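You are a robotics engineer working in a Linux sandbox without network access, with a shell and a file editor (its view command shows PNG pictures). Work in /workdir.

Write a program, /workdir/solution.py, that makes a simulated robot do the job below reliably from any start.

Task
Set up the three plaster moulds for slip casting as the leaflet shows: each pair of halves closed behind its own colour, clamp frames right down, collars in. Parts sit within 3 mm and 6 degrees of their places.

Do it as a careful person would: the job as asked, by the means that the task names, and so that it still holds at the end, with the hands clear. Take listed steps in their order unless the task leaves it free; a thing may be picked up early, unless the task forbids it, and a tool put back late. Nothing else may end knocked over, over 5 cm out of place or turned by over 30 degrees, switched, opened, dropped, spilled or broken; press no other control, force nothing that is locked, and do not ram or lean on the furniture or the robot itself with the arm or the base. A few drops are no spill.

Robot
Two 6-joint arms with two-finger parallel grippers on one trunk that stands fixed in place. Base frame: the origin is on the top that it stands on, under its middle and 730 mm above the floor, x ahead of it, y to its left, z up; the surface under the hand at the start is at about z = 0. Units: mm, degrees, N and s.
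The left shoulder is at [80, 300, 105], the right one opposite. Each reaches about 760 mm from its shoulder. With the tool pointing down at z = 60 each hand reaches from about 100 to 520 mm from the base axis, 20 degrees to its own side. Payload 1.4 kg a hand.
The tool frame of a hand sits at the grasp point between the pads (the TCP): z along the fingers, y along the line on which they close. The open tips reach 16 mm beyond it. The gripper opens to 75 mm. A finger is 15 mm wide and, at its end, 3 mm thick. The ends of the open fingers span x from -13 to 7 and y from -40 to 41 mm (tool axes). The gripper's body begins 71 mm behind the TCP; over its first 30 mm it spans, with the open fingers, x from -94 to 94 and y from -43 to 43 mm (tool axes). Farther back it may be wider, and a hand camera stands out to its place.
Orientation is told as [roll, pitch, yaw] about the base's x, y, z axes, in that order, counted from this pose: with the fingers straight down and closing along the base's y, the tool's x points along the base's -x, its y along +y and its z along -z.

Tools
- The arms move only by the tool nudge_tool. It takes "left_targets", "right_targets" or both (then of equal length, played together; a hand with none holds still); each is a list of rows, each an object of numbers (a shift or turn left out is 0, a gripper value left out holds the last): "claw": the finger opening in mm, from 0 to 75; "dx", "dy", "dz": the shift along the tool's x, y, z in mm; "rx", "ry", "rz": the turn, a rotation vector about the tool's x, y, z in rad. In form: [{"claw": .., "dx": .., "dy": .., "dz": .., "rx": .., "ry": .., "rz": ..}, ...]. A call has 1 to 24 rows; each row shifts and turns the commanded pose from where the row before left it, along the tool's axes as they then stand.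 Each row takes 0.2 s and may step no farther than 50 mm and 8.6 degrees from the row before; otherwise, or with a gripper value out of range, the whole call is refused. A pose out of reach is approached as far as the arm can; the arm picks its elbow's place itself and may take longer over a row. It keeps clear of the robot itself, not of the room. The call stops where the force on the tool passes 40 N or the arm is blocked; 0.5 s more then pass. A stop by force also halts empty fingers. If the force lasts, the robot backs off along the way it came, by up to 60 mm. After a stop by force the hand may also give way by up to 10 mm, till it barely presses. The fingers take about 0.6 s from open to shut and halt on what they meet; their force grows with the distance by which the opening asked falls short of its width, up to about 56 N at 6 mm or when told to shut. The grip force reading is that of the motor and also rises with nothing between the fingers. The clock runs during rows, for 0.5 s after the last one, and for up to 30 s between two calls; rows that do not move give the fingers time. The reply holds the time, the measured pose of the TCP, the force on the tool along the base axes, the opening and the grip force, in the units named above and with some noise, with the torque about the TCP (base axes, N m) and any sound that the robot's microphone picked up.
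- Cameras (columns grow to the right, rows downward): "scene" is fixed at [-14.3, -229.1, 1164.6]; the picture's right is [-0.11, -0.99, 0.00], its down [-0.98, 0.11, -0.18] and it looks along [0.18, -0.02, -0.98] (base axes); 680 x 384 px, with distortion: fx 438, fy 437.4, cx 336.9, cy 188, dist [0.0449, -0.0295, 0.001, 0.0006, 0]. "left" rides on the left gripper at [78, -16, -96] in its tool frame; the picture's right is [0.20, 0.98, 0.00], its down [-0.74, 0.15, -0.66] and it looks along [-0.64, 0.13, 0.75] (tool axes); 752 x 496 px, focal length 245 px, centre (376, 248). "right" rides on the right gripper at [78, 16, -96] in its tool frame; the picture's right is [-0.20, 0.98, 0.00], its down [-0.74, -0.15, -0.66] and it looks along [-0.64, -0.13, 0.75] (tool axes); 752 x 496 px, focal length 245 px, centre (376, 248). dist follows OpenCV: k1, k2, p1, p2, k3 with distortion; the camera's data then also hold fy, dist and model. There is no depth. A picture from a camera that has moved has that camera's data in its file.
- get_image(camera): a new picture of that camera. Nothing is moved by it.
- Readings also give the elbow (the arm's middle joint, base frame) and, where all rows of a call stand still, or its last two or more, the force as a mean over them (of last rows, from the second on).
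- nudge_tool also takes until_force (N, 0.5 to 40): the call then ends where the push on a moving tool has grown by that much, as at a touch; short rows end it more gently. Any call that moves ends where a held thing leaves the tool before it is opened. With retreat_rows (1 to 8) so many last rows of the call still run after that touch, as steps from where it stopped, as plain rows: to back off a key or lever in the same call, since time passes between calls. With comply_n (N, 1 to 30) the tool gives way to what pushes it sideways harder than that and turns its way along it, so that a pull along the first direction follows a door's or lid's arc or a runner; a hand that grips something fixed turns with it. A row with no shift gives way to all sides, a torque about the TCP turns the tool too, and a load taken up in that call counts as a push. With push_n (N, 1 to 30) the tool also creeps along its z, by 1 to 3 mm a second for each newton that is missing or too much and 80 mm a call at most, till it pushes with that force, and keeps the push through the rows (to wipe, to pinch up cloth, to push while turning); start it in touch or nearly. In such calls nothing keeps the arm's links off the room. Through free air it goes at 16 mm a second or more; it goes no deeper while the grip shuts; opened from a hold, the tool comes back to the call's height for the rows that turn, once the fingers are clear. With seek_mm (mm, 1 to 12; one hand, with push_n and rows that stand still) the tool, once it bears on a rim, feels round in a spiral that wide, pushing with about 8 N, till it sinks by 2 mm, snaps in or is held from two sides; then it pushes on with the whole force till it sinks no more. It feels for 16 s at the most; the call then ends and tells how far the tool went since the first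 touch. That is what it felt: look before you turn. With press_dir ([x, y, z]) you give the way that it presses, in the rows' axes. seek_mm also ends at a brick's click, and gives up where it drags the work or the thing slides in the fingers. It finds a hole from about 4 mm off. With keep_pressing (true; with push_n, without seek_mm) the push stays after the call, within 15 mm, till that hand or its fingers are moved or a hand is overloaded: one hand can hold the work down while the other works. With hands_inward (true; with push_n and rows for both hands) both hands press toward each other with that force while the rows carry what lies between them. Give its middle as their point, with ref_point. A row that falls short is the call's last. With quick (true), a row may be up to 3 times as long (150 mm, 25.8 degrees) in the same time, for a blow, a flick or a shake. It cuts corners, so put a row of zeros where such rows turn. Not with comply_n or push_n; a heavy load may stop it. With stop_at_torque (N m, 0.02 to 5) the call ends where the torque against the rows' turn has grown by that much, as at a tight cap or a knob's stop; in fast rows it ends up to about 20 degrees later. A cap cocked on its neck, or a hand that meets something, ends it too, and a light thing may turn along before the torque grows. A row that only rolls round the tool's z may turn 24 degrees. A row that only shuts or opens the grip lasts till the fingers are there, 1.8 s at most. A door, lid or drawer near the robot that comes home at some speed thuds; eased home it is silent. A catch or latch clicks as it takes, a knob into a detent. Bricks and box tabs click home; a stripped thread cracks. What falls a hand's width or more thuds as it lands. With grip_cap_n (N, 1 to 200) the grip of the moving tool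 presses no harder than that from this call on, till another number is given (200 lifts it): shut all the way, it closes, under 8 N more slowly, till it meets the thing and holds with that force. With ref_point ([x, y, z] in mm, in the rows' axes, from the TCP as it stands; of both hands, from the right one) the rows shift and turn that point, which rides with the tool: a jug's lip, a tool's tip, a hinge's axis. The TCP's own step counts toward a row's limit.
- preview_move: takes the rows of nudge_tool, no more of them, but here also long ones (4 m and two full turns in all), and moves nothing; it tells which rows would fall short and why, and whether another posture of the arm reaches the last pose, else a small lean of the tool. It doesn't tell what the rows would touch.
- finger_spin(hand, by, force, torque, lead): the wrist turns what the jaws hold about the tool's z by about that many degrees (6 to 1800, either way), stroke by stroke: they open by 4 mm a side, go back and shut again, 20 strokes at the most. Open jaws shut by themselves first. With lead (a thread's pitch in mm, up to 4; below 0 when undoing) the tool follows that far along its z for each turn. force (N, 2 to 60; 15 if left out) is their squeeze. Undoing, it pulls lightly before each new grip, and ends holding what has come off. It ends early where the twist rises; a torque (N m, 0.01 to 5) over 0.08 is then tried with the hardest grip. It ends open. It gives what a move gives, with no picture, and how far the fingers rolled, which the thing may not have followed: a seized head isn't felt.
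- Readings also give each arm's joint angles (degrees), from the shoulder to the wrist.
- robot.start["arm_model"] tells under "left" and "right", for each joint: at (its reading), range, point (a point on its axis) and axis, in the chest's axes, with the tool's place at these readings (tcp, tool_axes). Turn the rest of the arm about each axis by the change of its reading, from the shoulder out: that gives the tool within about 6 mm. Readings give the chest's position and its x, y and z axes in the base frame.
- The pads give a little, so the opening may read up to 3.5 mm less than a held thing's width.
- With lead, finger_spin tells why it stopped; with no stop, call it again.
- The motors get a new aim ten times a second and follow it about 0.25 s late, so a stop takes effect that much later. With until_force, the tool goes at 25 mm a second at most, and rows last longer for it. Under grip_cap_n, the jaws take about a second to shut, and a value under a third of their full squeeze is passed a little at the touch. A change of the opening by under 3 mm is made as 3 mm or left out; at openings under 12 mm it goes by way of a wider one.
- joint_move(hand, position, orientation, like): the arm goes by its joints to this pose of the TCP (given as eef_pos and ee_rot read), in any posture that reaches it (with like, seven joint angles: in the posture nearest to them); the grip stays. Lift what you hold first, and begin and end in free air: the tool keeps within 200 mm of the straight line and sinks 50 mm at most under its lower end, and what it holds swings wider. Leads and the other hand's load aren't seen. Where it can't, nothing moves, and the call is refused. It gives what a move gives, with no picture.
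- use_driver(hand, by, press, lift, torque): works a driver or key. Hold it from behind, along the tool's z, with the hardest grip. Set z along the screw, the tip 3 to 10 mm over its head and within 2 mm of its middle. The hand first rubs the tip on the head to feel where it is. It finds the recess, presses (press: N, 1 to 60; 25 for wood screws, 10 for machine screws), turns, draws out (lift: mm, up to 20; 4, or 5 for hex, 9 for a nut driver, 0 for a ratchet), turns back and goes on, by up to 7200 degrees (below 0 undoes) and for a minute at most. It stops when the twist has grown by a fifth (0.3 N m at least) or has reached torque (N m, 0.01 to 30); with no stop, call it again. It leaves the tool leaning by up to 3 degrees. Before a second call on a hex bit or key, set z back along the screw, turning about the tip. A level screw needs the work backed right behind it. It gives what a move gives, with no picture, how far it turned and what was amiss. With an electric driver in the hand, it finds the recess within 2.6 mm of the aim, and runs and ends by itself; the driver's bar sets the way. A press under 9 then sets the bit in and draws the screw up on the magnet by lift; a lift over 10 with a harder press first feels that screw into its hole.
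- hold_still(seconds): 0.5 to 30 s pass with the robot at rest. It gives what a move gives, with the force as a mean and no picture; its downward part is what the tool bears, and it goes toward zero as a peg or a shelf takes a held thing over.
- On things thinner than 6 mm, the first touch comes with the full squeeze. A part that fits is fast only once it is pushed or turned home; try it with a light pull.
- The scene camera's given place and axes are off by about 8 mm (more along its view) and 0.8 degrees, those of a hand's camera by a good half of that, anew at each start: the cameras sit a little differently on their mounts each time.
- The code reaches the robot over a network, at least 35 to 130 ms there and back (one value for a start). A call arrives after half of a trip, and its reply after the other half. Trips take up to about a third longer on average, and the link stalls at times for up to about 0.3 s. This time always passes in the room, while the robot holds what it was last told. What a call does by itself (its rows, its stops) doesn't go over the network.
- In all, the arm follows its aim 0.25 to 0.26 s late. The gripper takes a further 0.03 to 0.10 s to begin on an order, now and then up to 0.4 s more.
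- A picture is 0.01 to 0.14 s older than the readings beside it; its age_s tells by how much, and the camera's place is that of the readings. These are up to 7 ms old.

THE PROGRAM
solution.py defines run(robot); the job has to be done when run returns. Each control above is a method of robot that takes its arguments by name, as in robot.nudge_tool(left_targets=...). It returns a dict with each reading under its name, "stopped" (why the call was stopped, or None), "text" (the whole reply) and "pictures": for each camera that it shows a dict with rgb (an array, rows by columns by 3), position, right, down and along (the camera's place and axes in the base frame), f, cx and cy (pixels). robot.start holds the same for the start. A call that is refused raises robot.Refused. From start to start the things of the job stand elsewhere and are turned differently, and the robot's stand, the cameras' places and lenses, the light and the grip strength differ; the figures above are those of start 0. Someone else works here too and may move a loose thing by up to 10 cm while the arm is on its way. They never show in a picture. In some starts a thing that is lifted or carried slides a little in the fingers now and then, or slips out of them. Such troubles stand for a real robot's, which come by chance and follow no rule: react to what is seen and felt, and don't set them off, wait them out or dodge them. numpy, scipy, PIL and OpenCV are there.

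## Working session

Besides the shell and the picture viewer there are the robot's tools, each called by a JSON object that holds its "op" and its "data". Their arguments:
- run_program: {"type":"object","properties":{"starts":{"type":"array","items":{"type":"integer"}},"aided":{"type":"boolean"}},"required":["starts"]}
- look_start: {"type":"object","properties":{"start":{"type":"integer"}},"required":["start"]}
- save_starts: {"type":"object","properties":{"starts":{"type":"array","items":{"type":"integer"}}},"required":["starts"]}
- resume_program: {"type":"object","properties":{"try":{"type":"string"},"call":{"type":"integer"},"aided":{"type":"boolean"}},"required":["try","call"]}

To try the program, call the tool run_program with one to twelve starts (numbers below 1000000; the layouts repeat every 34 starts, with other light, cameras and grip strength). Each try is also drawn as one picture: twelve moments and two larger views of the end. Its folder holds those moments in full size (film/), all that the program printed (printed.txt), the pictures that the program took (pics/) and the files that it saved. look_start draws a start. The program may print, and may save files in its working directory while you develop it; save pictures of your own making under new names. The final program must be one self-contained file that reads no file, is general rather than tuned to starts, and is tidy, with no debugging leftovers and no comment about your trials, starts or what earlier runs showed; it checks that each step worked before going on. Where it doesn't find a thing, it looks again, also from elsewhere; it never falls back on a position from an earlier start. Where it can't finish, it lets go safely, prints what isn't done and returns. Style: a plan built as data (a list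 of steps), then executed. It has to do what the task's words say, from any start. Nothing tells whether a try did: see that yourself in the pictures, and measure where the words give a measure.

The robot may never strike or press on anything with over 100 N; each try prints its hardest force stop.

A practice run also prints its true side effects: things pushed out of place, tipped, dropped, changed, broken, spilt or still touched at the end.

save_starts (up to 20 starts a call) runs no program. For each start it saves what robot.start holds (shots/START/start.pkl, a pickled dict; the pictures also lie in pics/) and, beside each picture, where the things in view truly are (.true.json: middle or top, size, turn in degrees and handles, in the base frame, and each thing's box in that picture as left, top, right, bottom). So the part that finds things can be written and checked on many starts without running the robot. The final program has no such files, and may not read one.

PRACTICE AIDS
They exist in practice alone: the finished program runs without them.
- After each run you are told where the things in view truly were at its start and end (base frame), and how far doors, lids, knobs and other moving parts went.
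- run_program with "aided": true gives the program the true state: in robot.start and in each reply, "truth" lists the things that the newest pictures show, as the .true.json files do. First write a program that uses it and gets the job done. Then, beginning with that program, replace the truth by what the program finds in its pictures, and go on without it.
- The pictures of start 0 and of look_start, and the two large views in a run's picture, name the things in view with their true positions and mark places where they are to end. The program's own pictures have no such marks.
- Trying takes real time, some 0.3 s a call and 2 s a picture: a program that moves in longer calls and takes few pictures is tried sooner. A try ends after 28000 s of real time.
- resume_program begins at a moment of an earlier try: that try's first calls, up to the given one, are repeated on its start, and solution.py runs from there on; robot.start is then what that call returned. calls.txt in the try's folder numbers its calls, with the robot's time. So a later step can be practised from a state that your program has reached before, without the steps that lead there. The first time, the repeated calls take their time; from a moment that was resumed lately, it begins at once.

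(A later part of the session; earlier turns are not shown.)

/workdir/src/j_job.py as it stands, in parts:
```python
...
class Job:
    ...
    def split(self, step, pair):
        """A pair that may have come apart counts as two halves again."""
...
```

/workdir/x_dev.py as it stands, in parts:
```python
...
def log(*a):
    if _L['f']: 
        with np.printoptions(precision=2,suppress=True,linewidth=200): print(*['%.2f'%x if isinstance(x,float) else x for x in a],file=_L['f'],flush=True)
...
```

```bash
cd /workdir; cat src/f_find.py
```

```text
# ---------------------------------------------------------------- finding things

CELL = 4.0
CORNER, EXTENT = np.array([-80.0, -840.0]), np.array([200, 420])
GRID = CORNER + CELL * np.moveaxis(np.indices(EXTENT), 0, -1)


def robot_solids(linkage, q):
    """Solids around an arm's links."""
    points = linkage.chain(q)[0]
    knots = np.vstack([np.linspace(a, b, 4, endpoint=False) for a, b in zip(points, points[1:])] + [points[-1]])
    ball = drum([(22, -38), (42, -14), (42, 14), (22, 38)], 8)
    return [np.vstack([a + ball, b + ball]) for a, b in zip(knots, knots[1:])]


def base_solids(linkage):
    return [linkage.base + drum([(46, 0), (46, 130)]), linkage.base + box((-38, 38), (-102, 102), (0, 5))]


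MAST = [drum([(22, z)]) - X * (z - 100) / 4.5 for z in range(100, 500, 50)]
TRUNK = [drum([(52, 0), (52, 40), (36, 115)])] + [np.vstack(pair) for pair in zip(MAST, MAST[1:])]


# Tests on a pixel's tints and on its brightness.
COLOURS = {
    "white": lambda a, b, light: (abs(a - b / 2 - 0.14) < 0.09) & (abs(b - light / 880) < 0.15) & (light > 55),
    "dark": lambda a, b, light: (abs(a - b / 2 - 0.13) < 0.08) & (abs(b - 0.29) < 0.12) & (light < 150),
    "orange": lambda a, b, light: (a < light / 1200 - 0.22) & (b < -0.22) & (a > b - 0.2),
    "red": lambda a, b, light: (a < -0.15) & (a < b - 0.17) & (b > -0.3),
    "green": lambda a, b, light: (a > 0.22) & (a - b / 1.5 > 0.2 + light / 1500) & (b < 0.3),
    "blue": lambda a, b, light: (a > 0.2) & (b > 0.42),
    "brown": lambda a, b, light: (abs(a - b / 2) < 0.05) & (abs(b) < 0.15),
    "wood": lambda a, b, light: (abs(a - b / 2 - 0.18) < 0.13) & (b < light / 900 - 0.13) & (b > -0.35)}


class View(Picture):
    """A hand camera's picture, with the state that the robot was in."""

    def __init__(self, arm, data, others=()):
        super().__init__(data)
        self.hand, self.linkage, self.mount, self.q, self.lash = arm.hand, arm.linkage, arm.mount, arm.q, arm.lash
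        self.gains, self.free = arm.gains, ~self.painted(gripper_solids(arm.opening), inv(self.mount), 3)
        for other in others:
            self.free &= ~self.painted(robot_solids(other.linkage, other.q), inv(self.camera), 4)
            self.free &= ~self.painted(gripper_solids(other.opening), inv(self.camera) @ other.linkage.tool(other.q), 12)
        self.unexplained = self.free.copy()

    def palette(self):
        """For each pixel, one bit for each of the COLOURS."""
        tints = self.tints(self.gains)
        return np.packbits([test(*tints) for test in COLOURS.values()], 0, "little")[0]

    def coloured(self, colour):
        return self.palette & (1 << list(COLOURS).index(colour)) > 0

    def draped(self):
        """Where the red cloth shows; no red mark is that broad."""
        red = cv2.morphologyEx(self.coloured("red").astype(np.uint8), cv2.MORPH_CLOSE, disc(3))
        return cv2.dilate(cv2.erode(red, disc(9)), disc(14)) > 0

    def from_above(self, image, height):
        """The image as it lies on a level plane, over the grid."""
        back = inv(self.camera)
        plane = np.column_stack([back[:3, 1] * CELL, back[:3, 0] * CELL, apply(back, [*CORNER, height])])
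        lens = np.array([[self.f, 0, self.middle[0]], [0, self.f, self.middle[1]], [0, 0, 1]])
        warped = cv2.warpPerspective(image.astype(np.uint8), lens @ plane, tuple(EXTENT[::-1].tolist()),
                                     flags=cv2.INTER_NEAREST | cv2.WARP_INVERSE_MAP)
        return warped * (GRID @ back[2, :2] + back[2, 2] * height + back[2, 3] > 20)

    def likeness(self, shape, fit, hiders=()):
        """How well edges and colours speak for a fit; about 1 for a plain view of the right thing."""
        open_ = self.free & ~self.draped if shape.colour == "white" else self.free.copy()
        for other, seen in hiders:
            if norm(apply(seen, other.centre)) < norm(apply(fit.seen, shape.centre)):
                open_ &= ~self.painted(other.corners, seen)
        body, score = self.painted(shape.corners, fit.seen) & open_, 0.0
        for colour, corners, face in shape.patches:
            if (fit.seen[:3, :3] @ face) @ unit(apply(fit.seen, corners[0])) < -0.15:
                mark = self.painted([corners], fit.seen) & open_
                score += 16 * ((mark & self.coloured(colour)).sum() - 0.35 * mark.sum())
                body &= ~self.painted([corners], fit.seen, 1)
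        score += (body & self.coloured(shape.colour)).sum() - 0.3 * body.sum()
        if shape.colour == "white":
            score -= 10 * sum((body & self.coloured(colour)).sum() for colour in POCKETS)
        size = 42 if shape.colour == "white" else shape.radius
        area = (apply(fit.seen, shape.centre)[2] / self.f) ** 2 / (3 * size ** 2)
        return score * area + (fit.support - 0.5) * fit.length * shape.spacing / (4 * size)


def votes(views, image, height):
    """Over the grid: the share of the views, the near ones first, in which the image is set; and their weight."""
    total = weight = 0
    for view in views:
        nearness = 1 / (1 + (((GRID - view.camera[:2, 3]) ** 2).sum(2) / 280 ** 2) ** 2)
        total = total + nearness * view.from_above(image(view) & view.unexplained, height)
        weight = weight + nearness * view.from_above(view.unexplained, height)
    return (total / (weight + 0.15)).astype(np.float32), weight


def find_board(views):
    """A first guess of the board's pose."""
    share = votes(views, lambda v: v.coloured("brown"), BOARD)[0] - votes(views, lambda v: v.coloured("wood"), BOARD)[0]
    size = np.ptp(BOARD_SHAPE.outline[:, :2], axis=0) / CELL
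    sums = cv2.blur(share, tuple(size[::-1].astype(int).tolist()), borderType=cv2.BORDER_CONSTANT)
    return pose([*GRID.reshape(-1, 2)[sums.argmax()], 0])


def fit_board(view, seen, doubt):
    """Lays the board over the brown in a picture, then onto its edges."""
    rows, columns = np.nonzero(view.free[::9, ::9] & (view.coloured("brown") | view.coloured("wood"))[::9, ::9])
    rays = view.rays(9.0 * np.column_stack([columns, rows]))
    signs = np.where(view.coloured("brown")[9 * rows, 9 * columns], 0.8, -0.15)      # the bed may hide a part of it
    chance, stiffness, half = np.random.default_rng(0), np.linalg.inv(doubt), BOARD_SHAPE.outline.max(0)[:2]

    def worth(step):
        back = inv(stepped(seen, step))
        ways = rays @ back[:3, :3].T
        hits = back[:2, 3] + ways[:, :2] * (back[2, 3] - BOARD) / np.maximum(-ways[:, 2:], 1e-6)
        return signs @ np.clip(0.5 + (half - np.abs(hits)).min(1) / 8, 0, 1) - step @ stiffness @ step / 2

    middle, scatter = np.zeros(6), doubt
    for _ in range(7):
        best = np.array(sorted(chance.multivariate_normal(middle, scatter, 120), key=worth)[-15:])
        middle, scatter = best.mean(0), 0.8 * np.cov(best.T) + 0.2 * scatter
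    return fit_shape(view, BOARD_SHAPE, stepped(seen, middle), (seen, stiffness / 2), reaches=(6, 4, 3, 2, 2))


def in_front(view, shape, place, things):
    """Those of the things that may hide a part of the shape, with their poses in the camera."""
    back = inv(view.camera)
    aim = apply(back @ place, shape.centre)
    hiders = []
    for thing in things:
        other = apply(back, thing.centre)
        gap = norm(other - aim * np.clip(other @ aim / (aim @ aim), 0, 1))
        if thing.shape is not BOARD_SHAPE and not thing.absent and gap < shape.radius + thing.shape.radius:
            hiders.append((thing.shape, back @ thing.pose))
    return hiders


def resting(shape, up, yaw, anchor=None):
    """The pose of a shape that rests on the plane z = 0, one of its axes up and its anchor over the origin."""
    turn = rot(Z * yaw) @ aligning(up, Z)
    middle = turn @ (shape.centre if anchor is None else anchor)
    return pose([-middle[0], -middle[1], -(shape.outline @ turn[2]).min()], turn)


def on_board(board, points):
    """How far inside the board's outline the points lie."""
    return (BOARD_SHAPE.outline.max(0)[:2] - np.abs(apply(inv(board), points)[..., :2])).min(-1)


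def inward(board, spot):
    """The direction in which the board lies from its edge nearest to a spot."""
    return unit([on_board(board, spot + way) - on_board(board, spot) for way in (X, Y, Z)])


def grounds(board, spot):
    """The planes that a thing may rest on at a spot: the board, the table, or the slope across the board's edge."""
    depth = on_board(board, spot)
    planes = [pose([*spot[:2], BOARD * (depth > -10)])]
    if -40 < depth < 10:
        planes.append(pose([*spot[:2], min(BOARD, BOARD + 0.2 * depth)], rot(np.cross(inward(board, spot), Z) * 0.2)))
    return planes


def perches(things, spot, lift):
    """The planes, about so high, on which a fallen thing may lie on top of other things or lean against them."""
    near = [apply(t.pose, shape_points(t.shape)) for t in things if t.shape in PARTS and not t.absent]
    points = np.vstack([[(*spot[:2], 0)], *near])
    if points[np.linalg.norm(points[:, :2] - spot[:2], axis=1) < 45, 2].max() < max(14, lift):
        return []
    level = pose([*spot[:2], BOARD + max(6, lift)])
    return [level] + [level @ pose(turn=rot(turns(2, yaw * DEG) @ X * 0.4)) for yaw in range(0, 360, 60)]


def clearest(views, spot, radius):
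    """The views in the order of how well they show a place."""
    def worth(view):
        there = apply(inv(view.camera), spot + drum([(radius, -10), (radius, 20)], 8))
        return (view.shows(view.pixels(there)) & (there[:, 2] > 20)).mean() ** 3 / max(180, norm(there.mean(0))) \
            * (norm(there.mean(0)) < 520)
    return sorted((view for view in views if worth(view) > 1 / 1400), key=worth, reverse=True)


@dataclass(eq=False)
class Guess:
    shape: Shape
    pose: np.ndarray
    doubt: np.ndarray
    ground: float = 0.0       # the height of what it is taken to lie on
    scores: list = field(default_factory=list)

    def weigh(self, view, things):
        """Fits the guess to one more view."""
        seen, axes = inv(view.camera) @ self.pose, in_axes(view.camera)
        own, hiders = axes @ self.doubt @ axes.T, in_front(view, self.shape, self.pose, things)
        blur = spread(2 + norm(seen[:3, 3]) / 100, 1.5)
        fit = track(view, self.shape, seen, own + blur, hiders)
        self.scores.append(view.likeness(self.shape, fit, hiders))
        if fit.support > 0.5:
            gain = own @ np.linalg.inv(np.eye(6) + fit.info @ (own + blur))
            self.pose = stepped(self.pose, axes.T @ gain @ (fit.pull - fit.info @ offset(fit.seen, seen)))
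            self.doubt = axes.T @ (own - gain @ fit.info @ own) @ axes

    @property
    def score(self):
        lowest = apply(self.pose, self.shape.outline)[:, 2].min()
        misfit = max(0, -4.5 - lowest, lowest - 4.5 - max(BOARD, 1.3 * self.ground))
        return sum(self.scores) / (len(self.scores) + 0.5) - misfit / 20

    def overlaps(self, things):
        """Whether it would cut into one of the things; frames and collars may sit on a pair."""
        inner = apply(self.pose, self.shape.centre + 0.6 * (self.shape.outline - self.shape.centre))
        exempt = [BOARD_SHAPE, *(PAIR_SHAPES.values() if self.shape.colour != "white" else ())]
        return any((apply(inv(t.pose), inner) @ planes[:, :3].T + planes[:, 3]).max(1).min() < -3
                   for t in things if not t.absent and t.shape not in exempt for planes in t.shape.planes)


def find_leaflet(views, board):
    """The pose of the leaflet, which leans somewhere along the board's far edge."""
    ys = np.arange(-400, 401, CELL)
    cells = (apply(board, 215 * X + np.outer(ys, Y))[:, :2] - CORNER) // CELL
    white = votes(views, lambda v: v.coloured("white"), 40)[0][tuple(cells.clip(0, EXTENT - 1).astype(int).T)]
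    middle = ys[np.convolve(white, np.ones(int(np.ptp(LEAFLET_SHAPE.outline[:, 1]) / CELL)), "same").argmax()]
    guess = Guess(LEAFLET_SHAPE, board @ pose((175, middle, 0)), spread((12, 10, 3), (0.3, 3, 1)))
    for view in clearest(views, apply(guess.pose, LEAFLET_SHAPE.centre), 60)[:8]:
        guess.weigh(view, [])
    return guess.pose


def identify(everything, spot, planes, ways, things):
    """The likeliest things at a spot. Each way (a shape, its axis that is up, its point at the spot) is tried."""
    views, tried = clearest(everything, spot, 35), []
    large = ways[0][0] is BED_SHAPE
    doubt = spread((7, 7, 5), 3 if large else 6)
    for view in views[:2]:
        back, near, starts = inv(view.camera), in_front(view, FOOT_SHAPE, pose(spot), things), []
        reach = 4 + 26 * view.f / max(100, apply(back, spot)[2])
        for (shape, up, anchor), ground in itertools.product(ways, planes[:1] if large else planes):
            span = 360 / len(shape.twins) if abs(up[2]) > 0.99 else 360
            tries = [view.slide(shape, back @ ground @ resting(shape, up, yaw * DEG, anchor), reach, near)
                     for yaw in np.arange(0, span, 4 if large else 12)]
            scores = np.array([score for score, _ in tries])
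            peaks = np.flatnonzero((scores >= np.roll(scores, 1)) & (scores >= np.roll(scores, -1)))
            for rank, i in enumerate(peaks[np.argsort(-scores[peaks])][:3]):
                head_start = 0.1 * (rank == 0 and abs(up[2]) > 0.99)
                starts.append((scores[i] + head_start, Guess(shape, view.camera @ tries[i][1], doubt, ground[2, 3])))
        for _, guess in sorted(starts, key=lambda start: -start[0])[:16]:
            guess.weigh(view, things)
            tried.append(guess)
    for count in (8, 3):
        tried = sorted((g for g in tried if not g.overlaps(things)), key=lambda g: -g.score)[:count]
        if tried:
            views = clearest(everything, apply(tried[0].pose, tried[0].shape.centre), 35)[:5]
        for guess in tried:
            guess.scores, guess.doubt = [], doubt / 2
            for view in views:
                guess.weigh(view, things)
    return sorted(tried, key=lambda g: -g.score)


# What gives a thing away: a colour at a height, the size of its blot, the least share of the views, and the shapes.
CLUES = [("green", 24, 7, 0.1, [BED_SHAPE]), ("blue", 24, 7, 0.1, [BED_SHAPE]),
         *((colour, HEIGHTS[colour] + 6, 7, 0.07, [shape]) for colour, shape in HALF_SHAPES.items()),
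         ("white", 24, 12, 0.25, [FOOT_SHAPE, *HALF_SHAPES.values()]),
         ("orange", 17, 20, 0.08, [FRAME_SHAPE]), ("dark", 22, 11, 0.25, [COLLAR_SHAPE])]
WANTED = {BED_SHAPE: 1, FOOT_SHAPE: 3, FRAME_SHAPE: 3, COLLAR_SHAPE: 3, **dict.fromkeys(HALF_SHAPES.values(), 2)}
PARTS = [*WANTED, *PAIR_SHAPES.values()]
SURE, POSSIBLE = 0.55, 0.4
LIFTS = (0, 22, 45, 75)           # how high over the board a fallen thing is looked for


def ways_to_lie(shapes, colour, fallen):
    """What a blot of colour may be: a mark on an upright thing, or the thing itself in any of its resting poses."""
    ways = []
    for shape in shapes:
        marks = [(shape, Z, corners.mean(0)) for name, corners, _ in shape.patches if name == colour]
        ways += marks[:1] or [(shape, up, None) for up in shape.ups + shape.tumbles * fallen]
    return ways


class Sight:
    """Takes pictures, finds things in them and keeps the world up to date."""

    def __init__(self, robot, world):
        self.robot, self.world = robot, world
        self.board = self.leaflet = None
        self.cloth = np.zeros(EXTENT, np.float32)
        self.fixtures = TRUNK + [solid for arm in world.arms for solid in base_solids(arm.linkage)]

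    def snap(self, arm):
        reply = self.robot.get_image(camera=arm.hand)
        view = View(arm, reply["pictures"][arm.hand], [other for other in self.world.arms if other is not arm])
        view.camera = self.world.camera(view)
        note_view(view, reply)  #DEV
        return view

    def settle(self, views):
        """Finds the board and the leaflet, and by the board the errors of the arms."""
        world = self.world
        self.board = world.add(BOARD_SHAPE, find_board(views), spread((25, 25, 0.1), (0.05, 0.05, 2)))
        for view in views:
            world.advance(view)
            seen, _, doubt = world.sight(view, self.board)
            fit = fit_board(view, seen, doubt)
            if fit.support > 0.5 and fit.length > 20:
                world.observe(view, self.board, fit)
        for view in views:
            self.follow(view)
        self.leaflet = world.add(LEAFLET_SHAPE, find_leaflet(views, self.board.pose), spread(1, 0.1))

    def follow(self, view, first=(), hiders=()):
        """Fits the known things to a view; gives the fits of those that should show in it."""
        world, fits = self.world, {}
        world.advance(view)
        view.camera = world.camera(view)
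        for thing in sorted(world.things, key=lambda t: (t not in first, t.shape.radius < 100,
                                                         norm(t.centre - view.camera[:3, 3]))):
            if thing.absent or thing is self.leaflet or norm(thing.centre - view.camera[:3, 3]) > 380 + thing.shape.radius:
                continue
            seen, _, doubt = world.sight(view, thing)
            near = [*in_front(view, thing.shape, thing.pose, set(world.things) - {thing}), *hiders]
            if view.edges(thing.shape, seen, near)[3].sum() < 25:
                continue
            fits[thing] = fit = track(view, thing.shape, seen, doubt, near)
            if len(thing.shape.parts) > 1 and fit.lopsided:
                thing.misses += 1
            elif fit.support > 0.6:
                world.observe(view, thing, fit)
                view.camera, thing.misses = world.camera(view), 0
            elif fit.support < 0.35 and fit.length * thing.shape.spacing > 4 * thing.shape.radius:
                thing.misses += 1
        log_view(view, fits, hiders)  #DEV
        return fits

    def sway(self, bed):
        """How a bed that juts out over the board's edge may rock on it, as a doubt of its pose."""
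        pockets = apply(bed.pose, [(x, 0, 0) for x in POCKETS.values()])
        depths = on_board(self.board.pose, pockets)
        way = inward(self.board.pose, pockets[depths.argmin()])
        pivot = pockets[depths.argmin()] - way * depths.min()
        step = lever(bed.pose[:3, 3] - pivot) @ np.r_[0, 0, 0, np.cross(way, Z)] * 1.5 * DEG
        return np.outer(step, step) * (depths.min() < 12 and depths.max() > -60)

    def seeds(self, views, colour, height, size, least):
        """Spots where the views agree on a colour that no known thing accounts for, the clearest first."""
        share = cv2.GaussianBlur(votes(views, lambda v: v.coloured(colour), height)[0], (0, 0), size / CELL)
        peaks = (share == cv2.dilate(share, np.ones((11, 11), np.uint8))) & (share > least)
        spots = np.column_stack([GRID[peaks], np.full(peaks.sum(), height)])[np.argsort(-share[peaks])]
        behind = apply(inv(self.leaflet.pose), spots)
        return spots[(spots[:, 0] > -45) & (spots[:, 0] < 640) & (on_board(self.board.pose, spots) > -260)
                     & ((behind[:, 0] < -5) | (np.abs(behind[:, 1]) > 235))]

    def account(self, views, things):
        """Masks what is known already; of the bed only its marks, since something may lie on it."""
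        solids = [apply(thing.pose, corners) for thing in things if thing is not self.board and not thing.absent
                  for corners in ([patch[1] for patch in thing.shape.patches] if thing.shape is BED_SHAPE
                                  else thing.shape.corners)]
        for view in views:
            view.unexplained = view.free & ~view.painted(self.fixtures + solids, inv(view.camera), 3)

    def unmoved(self, views):
        """Guesses that the lost things still are where they were."""
        for thing in (thing for thing in self.world.things if thing.lost):
            guess = Guess(thing.shape, thing.pose, spread(3, 2), apply(thing.pose, thing.shape.outline)[:, 2].min())
            for view in clearest(views, thing.centre, 35)[:5]:
                guess.weigh(view, self.world.things)
            if len(guess.scores) > 1 and not guess.overlaps(self.world.things):
                yield guess

    def discover(self, views, wanted, fallen, thorough):
        """Guesses for the things that are wanted (a count for each shape), the surest first."""
        found = [g for g in self.unmoved(views) if g.score > (1.3 * SURE if g.shape.colour == "white" else SURE)]
        for lift, (colour, height, size, least, shapes) in itertools.product([None, *LIFTS * thorough], CLUES):
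            shapes, tried = [shape for shape in shapes if wanted.get(shape)], []
            for _ in range(2 if lift is not None else 24 if len(shapes) > 1 else 9):
                if all(sum(g.shape is shape and g.score > SURE for g in found) >= wanted[shape] for shape in shapes):
                    break
                things = self.world.things + [Thing(g.shape, g.pose, None) for g in found if g.score > SURE or not fallen]
                self.account(views, things)
                spots = ((spot, grounds(self.board.pose, spot) if lift is None else perches(things, spot, lift))
                         for spot in self.seeds(views, colour, height + (lift or 0), size, least)
                         if all(norm(spot - other) > 20 for other in tried))
                spot, planes = next(((spot, planes) for spot, planes in spots if planes), (None, None))
                if spot is None:
                    break
                best = [guess for guess in identify(views, spot, planes, ways_to_lie(shapes, colour, fallen), things)[:1]
                        if guess.score > (SURE if colour in POCKETS else POSSIBLE)]
                found += best
                if fallen or not best:
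                    tried.append(spot)
        return sorted(found, key=lambda g: -g.score)

    def missing(self):
        counts = {shape: count - sum(t.shape.parts.count(shape) for t in self.world.things if not t.lost)
                  for shape, count in WANTED.items()}
        return {shape: count for shape, count in counts.items() if count}

    def seat(self, shape, place):
        """The pose and its doubt; a thing that lies level on the board or on the table is set down on it."""
        up = shape.up(place)
        level = pose(place[:3, 3], aligning(place[:3, :3] @ up, Z) @ place[:3, :3])
        corners = apply(level, shape.outline)
        lowest = corners[:, 2].min()
        depths = on_board(self.board.pose, corners[corners[:, 2] < lowest + 1])
        if angle(place[:3, :3] @ up, Z) * shape.radius < 4.5 + 2 * (shape is COLLAR_SHAPE) and (
                depths.mean() > 6 or depths.max() < -3):
            ground = BOARD * (depths.mean() > 0)
            if abs(lowest - ground) < 8:
                return shifted(level, (ground - lowest) * Z), spread((6, 6, 0.4), (0.3, 0.3, 3))
        return place, spread((6, 6, 5), 3)

    def take_stock(self, views, least=POSSIBLE, fallen=False, thorough=False):
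        """Looks for what is missing in the views, and enters what it finds in the world."""
        world, found = self.world, []
        for guess in self.discover(views, self.missing(), fallen, thorough):
            if guess.shape in self.missing() and guess.score > least and len(guess.scores) > fallen and not (
                    fallen and guess.overlaps(found)):
                lost = [thing for thing in world.things if thing.lost and thing.shape is guess.shape]
                found.append(min(lost, key=lambda t: norm(t.pose[:3, 3] - guess.pose[:3, 3])) if lost
                             else world.add(guess.shape, guess.pose, guess.doubt))
                world.put(found[-1], guess.pose, guess.doubt)
        for _ in range(2 if found else 0):
            for thing in found:
                world.put(thing, *self.seat(thing.shape, thing.pose))
            for view in views:
                self.follow(view)

    def clutter(self, views):
        """Over the grid, the height of the red cloth that lies about, carved from its outlines."""
        self.account(views, self.world.things)
        blots = {}
        for view in views:
            red = view.coloured("red") & view.unexplained
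            warm = cv2.morphologyEx((red | view.coloured("orange") & view.unexplained).astype(np.uint8),
                                    cv2.MORPH_CLOSE, np.ones((7, 7), np.uint8))
            count, labels = cv2.connectedComponents(warm)
            blots[view] = np.zeros_like(warm)
            for label in np.flatnonzero(np.bincount(labels[red], minlength=count) > 400):
                cv2.fillConvexPoly(blots[view], cv2.convexHull(np.argwhere((labels == label) & red)[:, ::-1]), 1)
        heights = np.zeros(EXTENT, np.float32)
        for height in range(10, 170, 10):
            share, weight = votes(views, lambda v: blots[v] > 0, height)
            heights[(share * (weight + 0.15) > 0.7 * weight) & (weight > 0.15) & (heights == height - 10)] = height
        heights = cv2.morphologyEx(heights, cv2.MORPH_OPEN, disc(3))
        count, labels = cv2.connectedComponents((heights > 0).astype(np.uint8))
        heap = (np.bincount(labels[heights > 70], minlength=count) > 60)[labels] & (heights > 0)
        return heap * np.minimum(heights, 30 + 2.5 * CELL * cv2.distanceTransform(heap.astype(np.uint8), cv2.DIST_L2, 5))
```

```bash
cd /workdir; cat src/h_steps.py; cat src/e_world.py; grep -n "==" runs/022_start220/log.txt | cut -c1-200 | head -70
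```

```text
# ---------------------------------------------------------------- the plan

@dataclass(frozen=True)
class Step:
    """One part to be put in its place on the bed; without a part, a last look at a mould."""
    stage: str
    colour: str
    shape: Shape = None
    height: float = 0.0       # of its place over the bed's underside
    fits: str = ""            # the earlier stage that it is lined up with
    give: float = 0.0         # how far it may be set off from that part, toward its place on the bed
    turned: bool = False
    depth: float = 0.0        # how far it sinks into or over what takes it
    play: float = np.inf      # how far it can lie to the side in there
    tries: tuple = ()         # how much farther from the camera each try at that is aimed, as distance shows least
    slide: float = 0.0        # how far it is slid along the bed
    gap: float = 0.0          # and how much of that way is left for when the pair is closed

    @property
    def place(self):
        return pose((POCKETS[self.colour], 0, self.height), turns(2, math.pi * self.turned))

    @property
    def pairs(self):
        return self.shape in PAIR_SHAPES.values()

    def __str__(self):
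        return f"{self.stage} of the {self.colour} mould"


def leaflet_steps():
    """The leaflet's steps in their order; within each, the three moulds may be served in any order."""
    base = FLOOR + FOOT
    return [
        [Step("foot", c, FOOT_SHAPE, FLOOR, depth=6, play=1, tries=(0, 0, 0.6, -0.6, 0)) for c in POCKETS],
        [Step("left half", c, HALF_SHAPES[c], base, "foot", 0.7, slide=8, gap=0.9) for c in POCKETS],
        [Step("right half", c, HALF_SHAPES[c], base, "left half", turned=True, slide=9, gap=2.4) for c in POCKETS],
        [Step("closed pair", c, PAIR_SHAPES[c], base, "foot", 1.0) for c in POCKETS],
        [Step("frame", c, FRAME_SHAPE, base + HEIGHTS[c] - SHOULDER, "closed pair", 0.3,
              depth=SHOULDER, play=0.75, tries=(0, -1.3, 1.3)) for c in POCKETS],
        [Step("collar", c, COLLAR_SHAPE, base + HEIGHTS[c] - SPIGOT, "closed pair", 0.5,
              depth=SPIGOT, play=1, tries=(0, -1.3, 1.3, 0, -2.3)) for c in POCKETS],
        [Step("check", c) for c in POCKETS],
    ]


def ending(router, step, goal, mould):
    """The ways to hold the part as it goes into its place; mould holds the parts already there."""
    terrain = Terrain(router.sight, [*router.thing.members, *mould])
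    ways = (-step.gap, 0, 0), (-step.gap - step.slide, 0, step.depth)
    costs = np.maximum(*(router.costs(goal @ pose(way), terrain) for way in ways))
    top = step.shape.outline[:, 2].max()
    for g, grip in enumerate(router.grips):
        lean = angle(grip.pose[:3, 2], -Z)
        costs[:, :, g] += np.inf if lean > 41 * DEG or grip.cost >= FETCH else (lean / (25 * DEG)) ** 2
        if step.turned:
            beside, above = overhang(grip, step.shape, top - SHOULDER + 1), overhang(grip, step.shape, top)
            costs[:, :, g] += np.inf if beside > 4.5 else 1.5 * max(0, beside + 1.5) + (above > -1)
    return Holds(goal, costs)


# ---------------------------------------------------------------- where the hands and the things truly are

def spread(place, turn):
    """A pose's covariance from its standard deviations in mm and in degrees."""
    return np.diag(np.r_[np.broadcast_to(place, 3), np.broadcast_to(turn, 3) * DEG] ** 2)


def in_axes(frame):
    """Maps a step in the outer axes to the same step in the frame's axes."""
    return np.kron(np.eye(2), frame[:3, :3].T)


# An arm's errors: joint offsets, joint play, its stand, its hand, and a rest that changes with the posture.
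ERROR_MEANS = np.array([np.array([0, 0.5, 0, 0, 0, 0]) * DEG, np.array([0.1, 0.05, 0, 0.1, 0.12, 0.15]) * DEG,
                        [0, 0, 0, 0, -0.8 * DEG, 0], [-1.5, 0, 0, 0, 0, 0], np.zeros(6)])
ERROR_SIGMAS = np.array([np.array([0.8, 0.8, 2.2, 3, 1.5, 1.5]) * DEG, np.array([5, 5, 3, 15, 10, 25]) * DEG / 100,
                         [10, 3, 6, 0.4 * DEG, 0.9 * DEG, 0.3 * DEG], [1.5, 1.5, 3, *[0.3 * DEG] * 3],
                         [1.2, 1.2, 1.2, *[0.4 * DEG] * 3]])


@dataclass(eq=False)
class Thing:
    shape: Shape
    pose: np.ndarray
    slot: np.ndarray          # its rows in the world's covariance
    base: object = None       # the thing that it rides on
    absent: bool = False      # it is not at that pose any more
    lost: bool = False        # and it has to be looked for
    misses: int = 0           # how often in a row it did not show where it should

    @property
    def centre(self):
        return apply(self.pose, self.shape.centre)

    @property
    def members(self):
        return [self]

    def lose(self):
        self.absent = self.lost = True

    def rides_on(self, other):
        return self.base is not None and (self.base is other or self.base.rides_on(other))


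@dataclass(eq=False)
class Couple:
    """Two halves that stand face to face, and are to be taken as a pair."""
    shape: Shape
    members: list

    @property
    def pose(self):
        left, right = self.members
        return stepped(left.pose, offset(left.pose, right.pose @ pose(turn=turns(2, math.pi))) / 2)

    centre = Thing.centre


class World:
    """A Kalman filter over the errors of both arms and the poses of all things."""

    def __init__(self, arms):
        self.arms, self.things = arms, []
        self.errors = {arm.hand: ERROR_MEANS.copy() for arm in arms}
        self.slots = {arm.hand: i * 30 + np.arange(30) for i, arm in enumerate(arms)}
        self.last_postures = {arm.hand: arm.q for arm in arms}
        self.covariance = np.diag(np.tile(ERROR_SIGMAS.ravel() ** 2, len(arms)))

    def add(self, shape, place, doubt, base=None):
        size = len(self.covariance)
        self.covariance = np.pad(self.covariance, (0, 6))
        self.things.append(Thing(shape, place, size + np.arange(6)))
        self.put(self.things[-1], place, doubt, base)
        return self.things[-1]

    def put(self, thing, place, doubt, base=None):
        """Gives a thing a new pose, whose doubt is its own or comes on top of that of the thing that it rides on."""
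        thing.pose, thing.base, thing.absent, thing.lost, thing.misses = place, base, False, False, 0
        self.covariance[thing.slot], self.covariance[:, thing.slot] = 0, 0
        if base:
            arm = lever(place[:3, 3] - base.pose[:3, 3])
            self.covariance[thing.slot] = arm @ self.covariance[base.slot]
            self.covariance[:, thing.slot] = self.covariance[:, base.slot] @ arm.T
        self.covariance[np.ix_(thing.slot, thing.slot)] += doubt

    def loosen(self, thing, doubt):
        """Allows that a thing has been moved, with all that rides on it."""
        things = [thing, *(other for other in self.things if other.rides_on(thing))]
        rows = np.concatenate([other.slot for other in things])
        spreading = np.vstack([lever(other.pose[:3, 3] - thing.pose[:3, 3]) for other in things])
        self.covariance[np.ix_(rows, rows)] += spreading @ doubt @ spreading.T

    def tool(self, arm, q=None):
        """The tool's true pose now, or in another posture with the play in its middle."""
        offsets, play, stand, hand, rest = self.errors[arm.hand]
        plain = arm.linkage.tool((arm.q - play * arm.lash if q is None else q) + offsets)
        return stepped(plain, lever(plain[:3, 3] - arm.linkage.base) @ stand + in_axes(plain).T @ hand + rest)

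    def camera(self, arm):
        return self.tool(arm) @ arm.mount

    def posture(self, arm, goal, frame=np.eye(4), slack=None):
        """The posture that truly brings a frame that rides on the tool to the goal.

        Given some slack, the big joints, which move by jerks, stay at rest where the others will do.
        """
        offsets = self.errors[arm.hand][0]
        fresh = arm.linkage.solve(goal @ inv(frame)) - offsets
        tries = [] if slack is None else [(arm.link, [3, 4, 5]), (arm.link, [1, 3, 4, 5])]
        weights = np.ones(6) if slack is None else 1 / slack
        for q, joints in [*tries, (fresh if np.isfinite(fresh).all() else arm.link, list(range(6)))]:
            q = q.copy()
            for _ in range(5):
                tool = self.tool(arm, q)
                error = weights * offset(tool @ frame, goal)
                slopes = weights[:, None] * (lever(tool[:3, :3] @ frame[:3, 3]) @ arm.linkage.jacobian(q + offsets))
                q[joints] += np.linalg.lstsq(slopes[:, joints], error, rcond=None)[0].clip(-0.3, 0.3)
            if np.abs(error).max() < 0.75 and arm.linkage.room(q) > 2 * DEG:
                break
        return q

    def advance(self, arm):
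        """Lets the part of the arm's error that can't be foreseen fade as the arm moves."""
        travel = np.abs(arm.q - self.last_postures[arm.hand])
        self.last_postures[arm.hand] = arm.q
        kept, rows = math.exp(-travel.sum() / (40 * DEG) - 0.004), self.slots[arm.hand][24:]
        self.errors[arm.hand][4] *= kept
        self.covariance[rows] *= kept
        self.covariance[:, rows] *= kept
        loose = arm.linkage.jacobian(arm.q) * np.minimum(travel + 0.03 * DEG, 0.6 * ERROR_MEANS[1])
        self.covariance[np.ix_(rows, rows)] += (1 - kept ** 2) * np.diag(ERROR_SIGMAS[4] ** 2) + loose @ loose.T

    def sight(self, arm, thing):
        """The thing's expected pose in the camera, its slopes against the filter's state, and its covariance."""
        tool, joints = self.tool(arm), arm.linkage.jacobian(arm.q)
        own = np.hstack([joints, -joints * arm.lash, lever(tool[:3, 3] - arm.linkage.base), in_axes(tool).T, np.eye(6)])
        camera = tool @ arm.mount
        slopes = np.zeros((6, len(self.covariance)))
        slopes[:, thing.slot] = in_axes(camera)
        slopes[:, self.slots[arm.hand]] = -in_axes(camera) @ lever(thing.pose[:3, 3] - tool[:3, 3]) @ own
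        seen = inv(camera) @ thing.pose
        blur = spread(0.1 + norm(seen[:3, 3]) ** 2 / 150000, 0.15 if thing.shape.radius > 100 else 0.5)
        return seen, slopes, slopes @ self.covariance @ slopes.T + blur

    def observe(self, arm, thing, fit):
        """Takes in a fit; one that the filter would not have believed counts less."""
        seen, slopes, doubt = self.sight(arm, thing)
        pull = fit.pull - fit.info @ offset(fit.seen, seen)
        force = np.linalg.solve(np.eye(6) + fit.info @ doubt, pull)
        doubt = doubt * max(1.0, force @ doubt @ force / 25)
        gain = self.covariance @ slopes.T @ np.linalg.inv(np.eye(6) + fit.info @ doubt)
        change = gain @ pull
        self.covariance -= gain @ fit.info @ slopes @ self.covariance
        self.covariance = (self.covariance + self.covariance.T) / 2
        for other in self.arms:
            self.errors[other.hand] += change[self.slots[other.hand]].reshape(5, 6)
            other.play = self.errors[other.hand][1].clip(0.03 * DEG, DEG)
        for other in self.things:
            other.pose = stepped(other.pose, change[other.slot])
25:== SCENE missing []
26:== risk left [223. 329.  34.] [-0. -0. -1.] 0
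27:== DO foot of the blue mould left True 0.00 [232. 466.  20.] 0 56
83:== RESULT foot of the blue mould [-0.4 -0.0 -0.9 0.6 -0.0 -0.2] []
86:== risk right [224. 195.  46.] [ 0.   0.5 -0.9] 0
87:== DO foot of the green mould left True 0.00 [223. 329.  20.] 0 56
131:== RESULT foot of the green mould [0.4 0.2 -0.8 0.6 -0.1 -0.2] []
132:== DO foot of the red mould right True 0.10 [ 366. -326.   15.] 0 56
156:== SLID [-0.3 0.1 3.9 -0.1 -1.7 0.0]
184:== RESULT foot of the red mould [-0.7 -0.1 -0.6 0.6 -0.1 0.7] []
185:== DO left half of the red mould left True 0.30 [364. 331.  33.] 10 56
247:== RESULT left half of the red mould [-1.8 0.5 -0.3 0.2 -0.0 -0.2] []
248:== DO left half of the green mould left True 0.30 [365. 388.  39.] 10 56
297:== RESULT left half of the green mould [-0.9 0.0 -0.0 0.0 0.0 0.4] []
298:== DO left half of the blue mould left False 4.60 [389. 471.  44.] 10 56
323:== SLID [-1.6 0.1 3.1 -0.0 -2.8 -0.0]
340:== DO left half of the blue mould left True 0.30 [313. 447.  44.] 10 56
386:== RESULT left half of the blue mould [-1.0 -0.1 0.1 0.2 0.1 -0.0] []
389:== risk left [224. 215.  74.] [ 0.  -0.2 -1. ] 0
390:== DO right half of the red mould right True 0.30 [ 237. -146.   33.] 10 56
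439:== RESULT right half of the red mould [1.3 -1.1 -0.7 -0.7 0.1 -1.5] ['[-2.1 0.4 -0.0 0.1 -0.0 -1.1]']
442:== risk left [227. 215.  75.] [ 0. -0. -1.] 0
443:== DO right half of the blue mould right True 2.20 [ 359. -129.   44.] 20 56
489:== RESULT right half of the blue mould [0.1 -2.0 -0.7 -0.3 0.0 -1.5] ['[-3.1 -0.6 -0.2 0.0 0.3 -0.9]']
490:== DO right half of the green mould right False 6.20 [ 241. -363.   29.] 10 56
528:== DO right half of the green mould left True 1.10 [343.  56.  38.] 0 56
670:== TROUBLE the left arm was stopped: out of reach
678:== SEEN foot of the green mould [-0.3 0.1 -0.2 0.6 -0.0 -0.5] []
679:== SEEN left half of the green mould [-6.4 -0.9 -0.1 -0.1 0.1 -6.5] [0.97, 0.91]
680:== UNDO left half of the green mould
681:== DO green half left False 2.90 [238. 203.  70.] 10 56
709:== SLID [-2.9 -0.1 2.1 0.0 -4.9 -0.0]
726:== DO left half of the green mould left True 0.30 [227. 172.  67.] 10 56
769:== RESULT left half of the green mould [-1.3 -0.0 0.3 0.1 0.2 -0.1] []
770:== DO right half of the green mould left True 1.40 [341. 195.  38.] 10 56
831:== RESULT right half of the green mould [0.4 -1.1 0.1 0.0 0.1 -0.6] ['[-1.1 -0.3 -0.1 -0.0 -0.1 -0.5]']
834:== risk left [228. 191.  96.] [ 0.2 -0.  -1. ] 0
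835:== DO closed pair of the red mould right True 0.30 [227. -19.  61.] 10 50
883:== RESULT closed pair of the red mould [-0.2 -0.2 -0.0 0.4 -0.0 0.3] []
884:== DO closed pair of the green mould left True 0.70 [230. 190.  67.] 10 50
953:== RESULT closed pair of the green mould [-0.4 0.7 0.3 0.7 -0.1 0.5] []
954:== DO closed pair of the blue mould left True 1.20 [228.  85.  73.] 20 50
1011:== RESULT closed pair of the blue mould [-0.1 0.7 0.1 0.4 0.1 -0.0] []
1014:== risk right [ 257. -233.   29.] [ 0.2 -0.  -1. ] 0
1015:== DO frame of the red mould right True 0.30 [ 458. -240.   17.] 10 58
1090:== RESULT frame of the red mould [0.4 -0.8 -0.2 -0.2 1.0 -0.2] ['[-0.5 -0.2 -0.2 0.3 -0.0 0.3]']
1091:== DO frame of the blue mould right True 1.20 [ 460. -145.   17.] 20 58
1154:== SLID [2.2 0.1 2.4 -0.0 6.0 0.1]
1164:== RESULT frame of the blue mould [0.3 -0.3 -0.4 -0.6 1.1 -1.2] ['[-0.1 0.1 -0.2 0.1 0.3 -0.6]']
1165:== DO frame of the green mould right True 3.40 [ 259. -233.   17.] 30 58
1170:== TROUBLE the frame is not where it was
1172:== LOST frame [ 259. -233.   17.]
1183:== SCENE missing []
1184:== DO frame of the green mould right True 3.40 [ 351. -236.   17.] 30 58
1284:== RESULT frame of the green mould [1.7 -0.8 0.0 -0.5 0.7 -0.6] ['[0.9 -0.0 0.0 -0.1 -0.1 -0.2]']
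1287:== risk left [227. 192. 115.] [ 0.2 -0.1 -1. ] 0
1288:== DO collar of the red mould left True 0.80 [474. 260.  22.] 10 42
1350:== RESULT collar of the red mould [-0.1 -0.1 0.4 -0.0 -0.0 0.0] ['[-0.2 0.4 -0.3 0.5 -0.2 0.1]', '[-0.0 -0.4 0.3 0.5 -0.2 -0.3]']
1353:== risk left [223. 192. 115.] [ 0.2 -0.1 -1. ] 0
1354:== DO collar of the green mould left True 0.90 [466. 370.  22.] 10 42
1419:== RESULT collar of the green mould [-0.2 0.1 0.8 0.0 -0.0 -0.0] ['[0.7 0.6 0.1 0.2 -0.2 -0.2]', '[0.5 -0.9 -0.8 1.2 -0.6 -0.4]']
1420:== DO collar of the blue mould left True 1.10 [467. 445.  22.] 10 42
1441:== SLID [-2.6 -0.1 -1.9 -0.1 -0.2 0.0]
1470:== RESULT collar of the blue mould [-0.1 0.5 0.3 -0.1 0.1 -0.0] ['[0.2 0.5 -0.2 0.2 -0.0 -0.4]', '[0.4 0.1 -0.2 0.9 -0.2 -0.5]']
1479:== SEEN foot of the red mould [-0.6 1.0 -1.0 0.6 -0.1 0.5] []
1480:== SEEN closed pair of the red mould [0.0 0.1 -0.7 0.4 0.1 0.3] [0.8, 0.75]
1481:== SEEN frame of the red mould [0.4 -0.7 -0.5 0.4 0.2 0.1] [0.82, 0.85]
1482:== SEEN collar of the red mould [0.1 -0.3 0.0 -0.0 0.3 0.0] [0.88, 0.88]
1491:== SEEN foot of the blue mould [0.0 -0.1 -0.9 0.2 -0.2 -0.1] []
1492:== SEEN closed pair of the blue mould [0.2 0.6 0.2 0.1 -0.3 -0.3] [0.8, 0.73]
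```

```bash
cd /workdir; python - <<'E'
import glob,re,ast
rows=[]
for f in sorted(glob.glob('runs/02[012]_start*/log.txt')):
    for l in open(f):
        if l.startswith('== SEEN') and 'foot' not in l.split('of the')[0]:
            s=re.findall(r'\[[^\]]*\]',l)[-1]
            try: v=[float(x) for x in re.findall(r'[\d.]+',s.replace('np.float64',''))]
            except: continue
            if v: rows.append((max(v),f.split('/')[1],l.strip()[:140]))
rows.sort()
for r in rows[:25]: print(r)
print(len(rows))
E
sed -n 528,680p runs/022_start220/log.txt | cut -c1-170 | head -80
```

```text
(0.64, '022_start221', '== SEEN closed pair of the red mould [-0.1 1.1 0.8 0.8 -0.1 -0.5] [0.62, 0.64]')
(0.66, '021_start178', '== SEEN closed pair of the red mould [0.2 -0.1 -0.3 0.6 0.0 -0.6] [0.57, 0.66]')
(0.68, '020_start164', '== SEEN closed pair of the red mould [2.3 0.7 0.6 -0.1 0.2 -1.6] [0.67, 0.68]')
(0.68, '022_start223', '== SEEN closed pair of the green mould [0.5 -0.0 0.8 0.5 -0.0 -0.2] [0.68, 0.65]')
(0.69, '021_start173', '== SEEN closed pair of the red mould [-0.0 -2.7 1.7 -0.1 0.0 -0.1] [0.68, 0.69]')
(0.69, '022_start227', '== SEEN closed pair of the green mould [1.7 0.8 1.0 0.4 -0.2 0.2] [0.69, 0.65]')
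(0.7, '020_start163', '== SEEN left half of the red mould [-1.5 2.7 0.2 0.8 1.2 0.3] [0.7]')
(0.7, '021_start173', '== SEEN closed pair of the red mould [-0.2 -2.8 1.5 -0.4 0.1 -0.2] [0.68, 0.7]')
(0.7, '022_start221', '== SEEN closed pair of the green mould [0.4 0.4 -0.2 0.7 0.4 1.0] [0.7, 0.68]')
(0.71, '022_start235', '== SEEN closed pair of the blue mould [-0.8 0.1 6.8 -0.1 0.1 -0.7] [0.71, 0.62]')
(0.72, '021_start176', '== SEEN closed pair of the red mould [-1.5 -0.4 1.0 0.6 0.5 -1.0] [0.7, 0.72]')
(0.72, '022_start227', '== SEEN closed pair of the red mould [-0.1 0.1 0.2 0.9 0.7 -0.8] [0.72, 0.53]')
(0.73, '020_start137', '== SEEN closed pair of the green mould [-0.4 -1.0 2.0 0.6 -0.9 0.6] [0.73, 0.73]')
(0.73, '020_start140', '== SEEN closed pair of the red mould [-0.1 0.2 0.7 0.0 -0.1 -0.6] [0.7, 0.73]')
(0.73, '022_start216', '== SEEN closed pair of the red mould [0.2 -0.2 0.1 0.1 -0.1 -0.2] [0.65, 0.73]')
(0.73, '022_start227', '== SEEN closed pair of the blue mould [0.1 1.2 0.9 0.8 -0.5 -0.2] [0.67, 0.73]')
(0.74, '020_start141', '== SEEN closed pair of the blue mould [-0.6 0.1 -0.1 -0.2 0.2 0.2] [0.71, 0.74]')
(0.74, '020_start149', '== SEEN closed pair of the green mould [-1.1 -0.3 2.1 0.4 -1.0 -0.9] [0.74, 0.74]')
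(0.74, '020_start149', '== SEEN closed pair of the red mould [0.2 1.6 0.7 0.8 -0.3 0.4] [0.74, 0.6]')
(0.74, '021_start173', '== SEEN closed pair of the green mould [-0.4 0.4 0.4 0.1 -0.1 0.4] [0.74, 0.72]')
(0.74, '021_start178', '== SEEN closed pair of the blue mould [0.3 0.5 -0.1 0.4 -0.2 0.5] [0.72, 0.74]')
(0.74, '022_start219', '== SEEN closed pair of the green mould [0.1 -0.8 1.3 -0.6 -0.1 -0.3] [0.67, 0.74]')
(0.74, '022_start225', '== SEEN closed pair of the red mould [0.5 0.2 1.1 0.4 -0.4 0.5] [0.74, 0.68]')
(0.74, '022_start229', '== SEEN closed pair of the red mould [0.7 -0.4 0.5 0.1 -0.2 0.4] [0.67, 0.74]')
(0.74, '022_start234', '== SEEN closed pair of the green mould [-1.0 0.0 0.9 0.5 -0.3 -1.6] [0.73, 0.74]')
325
== DO right half of the green mould left True 1.10 [343.  56.  38.] 0 56
travel right [array([336.,  56., 170.]), array([ 251., -491.,  205.]), array([ 251., -491.,  205.])]
  drive r 25 t461.3 F [ 0 -2  2] w74.9 behind [-0.1 -0.2  0.3  0.6  0.6  0.4] h [-1 -1  1  1  1  1] 
travel left [array([250., 490., 204.]), array([343.,  71., 132.]), array([343.,  71., 132.])]
  drive l 27 t468.2 F [-2  2  0] w70.6 behind [ 0.1  0.8 -0.4 -0.7 -0.5  0.5] h [-1  1 -1 -1 -1  1] 
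look 121 green:87 board:88 bed:89 blue:88 blue:85 red:79 frame:77
confirm 0.88 1.78
steer [0.6 3.7 -37.9 3.3 4.0 0.8] [ 0.71  4.68  1.87 -1.43  0.67  0.01] 
  drive l 6 t470.3 F [-2  1  1] w70.6 behind [ 0.5  1.   0.4 -0.5  0.6  0.5] h [ 1  1  1 -1  1  1] 
look 122 green:82 board:88 bed:85 blue:85 blue:89 green:0 red:78
confirm 0.83 1.68
aligned [0.8 -1.0 3.8 -0.4 -0.4 -0.0]
steer [0.9 -1.1 -41.9 -0.4 -0.4 -0.0] [-0.08  0.91  8.25 -9.74 -0.05 -0.08] 
  drive l 7 t472.8 F [0 0 2] w70.6 behind [ 0.2  1.1  1.1 -0.7  0.5  0.4] h [ 1  1  1 -1  1  1] 
look 123 green:91 board:87 bed:85 blue:80 blue:85 red:81 frame:81
confirm 0.92 1.86
steer [-1.7 -0.1 -1.9 0.0 0.0 0.2] [ 0.    0.28  0.    0.16  0.42 -0.25] 
  drive l 5 t474.7 F [0 1 1] w70.6 behind [0.2 1.2 0.7 0.6 0.6 0.3] h [1 1 1 1 1 1] 
look 124 green:90 board:91 bed:85 blue:75 blue:86 red:84 frame:81
aligned [0.5 -0.6 1.2 -0.2 -0.7 0.3]
  drive l 5 t477.3 F [0 0 4] w55.4 behind [0.2 1.2 0.7 0.7 0.5 0.3] h [1 1 1 1 1 1] 
closed 55.40 [0.3 0.0 1.2 0.7 -0.2 0.3]
  drive l 7 t479.3 F [ 0  0 -3] w55.4 behind [ 0.3 -1.3 -1.   0.9  0.5  0.5] h [ 1 -1 -1  1  1  1] 
load 0.82 [0.5 0.1 -0.2 -0.3 0.4 0.0]
look 125 board:78 bed:84 blue:83 blue:88 frame:78 frame:48 frame:83
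travel left [array([342.,  72., 170.]), array([222., 229., 170.]), array([222., 229.,  93.])]
  drive l 36 t488.4 F [ 0 -2  0] w55.4 behind [ 0.1  0.4  0.7 -0.4 -0.2 -0.4] h [ 1  1  1 -1 -1 -1] 
load 0.77 [0.0 0.0 -0.0 -0.0 0.0 -0.0]
look 126 bed:89 board:99 green:48 colla:89 colla:81
confirm 0.90 0.21
steer [-0.6 -7.2 -17.9 -0.0 0.2 -0.5] [-2.18  0.95  3.49 -4.27  0.07 -1.66] 
  drive l 6 t490.6 F [ 1  1 -1] w55.4 behind [-0.2  0.5  0.7 -0.8 -0.5 -0.3] h [-1  1  1 -1 -1 -1] 
load 0.75 [0.0 -0.0 -0.0 -0.0 -0.0 -0.0]
look 127 bed:90 green:86 board:98 colla:87 colla:81
aligned [1.1 -0.4 0.8 -0.1 -0.3 -0.9]
landing 0 [3.3 1.1 -2.7 0.3 -0.0 -0.9]
steer [1.9 -3.6 0.0 -0.3 -1.2 -0.9] [ 0.    0.    0.   -0.74  0.83  0.88] 
  drive l 5 t492.4 F [1 0 1] w55.4 behind [-0.2  0.4  0.6 -0.6  0.4  0.3] h [-1  1  1 -1  1  1] 
load 0.74 [-0.0 -0.0 -0.0 -0.0 -0.0 -0.0]
look 128 bed:91 green:86 board:98 colla:88 colla:80
steer [1.6 -1.0 0.0 0.6 -0.9 -0.3] [ 0.    0.    0.   -0.42  0.15  0.31] 
  drive l 4 t494.1 F [0 0 1] w55.4 behind [-0.3  0.5  0.5 -0.8  0.6  0.1] h [-1  1  1 -1  1  1] 
load 0.74 [0.0 -0.0 -0.0 -0.0 0.0 -0.0]
look 129 bed:92 green:86 board:97 colla:85 colla:82
steer [1.7 -1.3 0.0 0.6 -0.8 -0.1] [ 0.    0.    0.   -0.42  0.22  0.11] 
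  drive l 4 t495.8 F [0 1 0] w55.4 behind [-0.3  0.5  0.5 -0.9  0.7  0.4] h [-1  1  1 -1  1  1] 
load 0.75 [-0.0 -0.0 -0.0 -0.0 -0.0 -0.0]
look 130 bed:92 green:86 board:97 colla:86 colla:81
steer [1.5 -1.3 0.0 0.8 -0.7 -0.4] [ 0.    0.    0.   -0.44  0.24  0.43] 
  drive l 4 t497.4 F [-1  0  1] w55.4 behind [-0.2  0.4  0.5 -0.9  0.7  0.8] h [-1  1  1 -1  1  1] 
load 0.75 [0.0 -0.0 -0.0 -0.0 0.0 -0.0]
look 131 bed:95 green:86 board:98 colla:87 colla:81
steer [1.0 -1.3 0.0 0.9 -0.6 -0.8] [-1.35  0.08 -0.28 -0.15 -1.01 -0.56] 
  drive l 5 t499.3 F [-2  2 -2] w55.4 behind [-0.4  0.6 -1.1 -0.6 -0.4 -0.5] h [-1  1 -1 -1 -1 -1] 
load 0.75 [-0.0 0.0 0.0 -0.0 -0.1 -0.0]
look 132 bed:92 green:86 board:98 colla:85 colla:78
aligned [1.9 -1.9 2.0 -0.3 -0.5 -0.3]
dip 3.50
  drive l 3 t500.8 F [-2  3  1] w55.4 behind [-0.3  1.  -0.5 -0.8 -0.3 -0.4] h [-1  1 -1 -1 -1 -1] 
load 0.76 [-0.0 0.0 0.0 -0.0 -0.0 -0.0]
look 133 bed:95 green:87 board:98 colla:87 colla:79
landing 1 [2.4 0.9 -0.0 -0.0 -0.3 -0.6]
steer [1.8 -2.8 3.0 -0.6 -1.0 -0.6] [ 0.   -0.76  0.   -0.49  0.62  0.62] 
  drive l 5 t502.7 F [ 0  1 -1] w55.4 behind [-0.3 -0.3 -0.6 -1.   0.9  0.4] h [-1 -1 -1 -1  1  1] 
load 0.76 [-0.0 -0.0 -0.0 -0.0 0.0 -0.0]
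look 134 bed:95 green:87 board:98 colla:85 colla:80
steer [0.8 -2.1 0.0 -0.2 0.2 -0.2] [ 0.    0.    0.   -0.31  0.51  0.2 ] 
  drive l 4 t504.3 F [ 0  1 -2] w55.4 behind [-0.3 -0.4 -0.6 -0.9  1.   0.2] h [-1 -1 -1 -1  1  1] 
load 0.77 [-0.0 0.0 -0.0 -0.0 0.0 -0.0]
look 135 bed:94 green:86 board:98 colla:84 colla:76
steer [1.0 -2.1 0.0 -0.1 0.2 -0.0] [ 0.    0.    0.   -0.31  0.5  -0.02] 
  drive l 4 t505.9 F [0 1 0] w55.4 behind [-0.3 -0.4 -0.6 -0.9  1.   0.1] h [-1 -1 -1 -1  1  1] 
load 0.76 [-0.0 0.0 -0.0 -0.0 0.0 -0.0]
look 136 bed:94 green:86 board:96 colla:86 colla:79
steer [1.0 -2.1 0.0 -0.1 0.2 -0.0] [ 0.    0.    0.   -0.34  0.48 -0.  ] 
  drive l 4 t507.5 F [-1  2 -1] w55.4 behind [-0.2 -0.4 -0.5 -1.   1.   0.1] h [-1 -1 -1 -1  1  1] 
load 0.76 [-0.0 0.0 0.0 -0.0 -0.0 -0.0]
look 137 bed:94 green:86 board:97 colla:84 colla:82
steer [1.0 -2.1 0.0 -0.1 0.2 -0.2] [ 0.    0.    0.   -0.36  0.48  0.12] 
  drive l 4 t509.2 F [ 0  1 -2] w55.4 behind [-0.3 -0.4 -0.5 -0.9  1.   0.3] h [-1 -1 -1 -1  1  1] 
```

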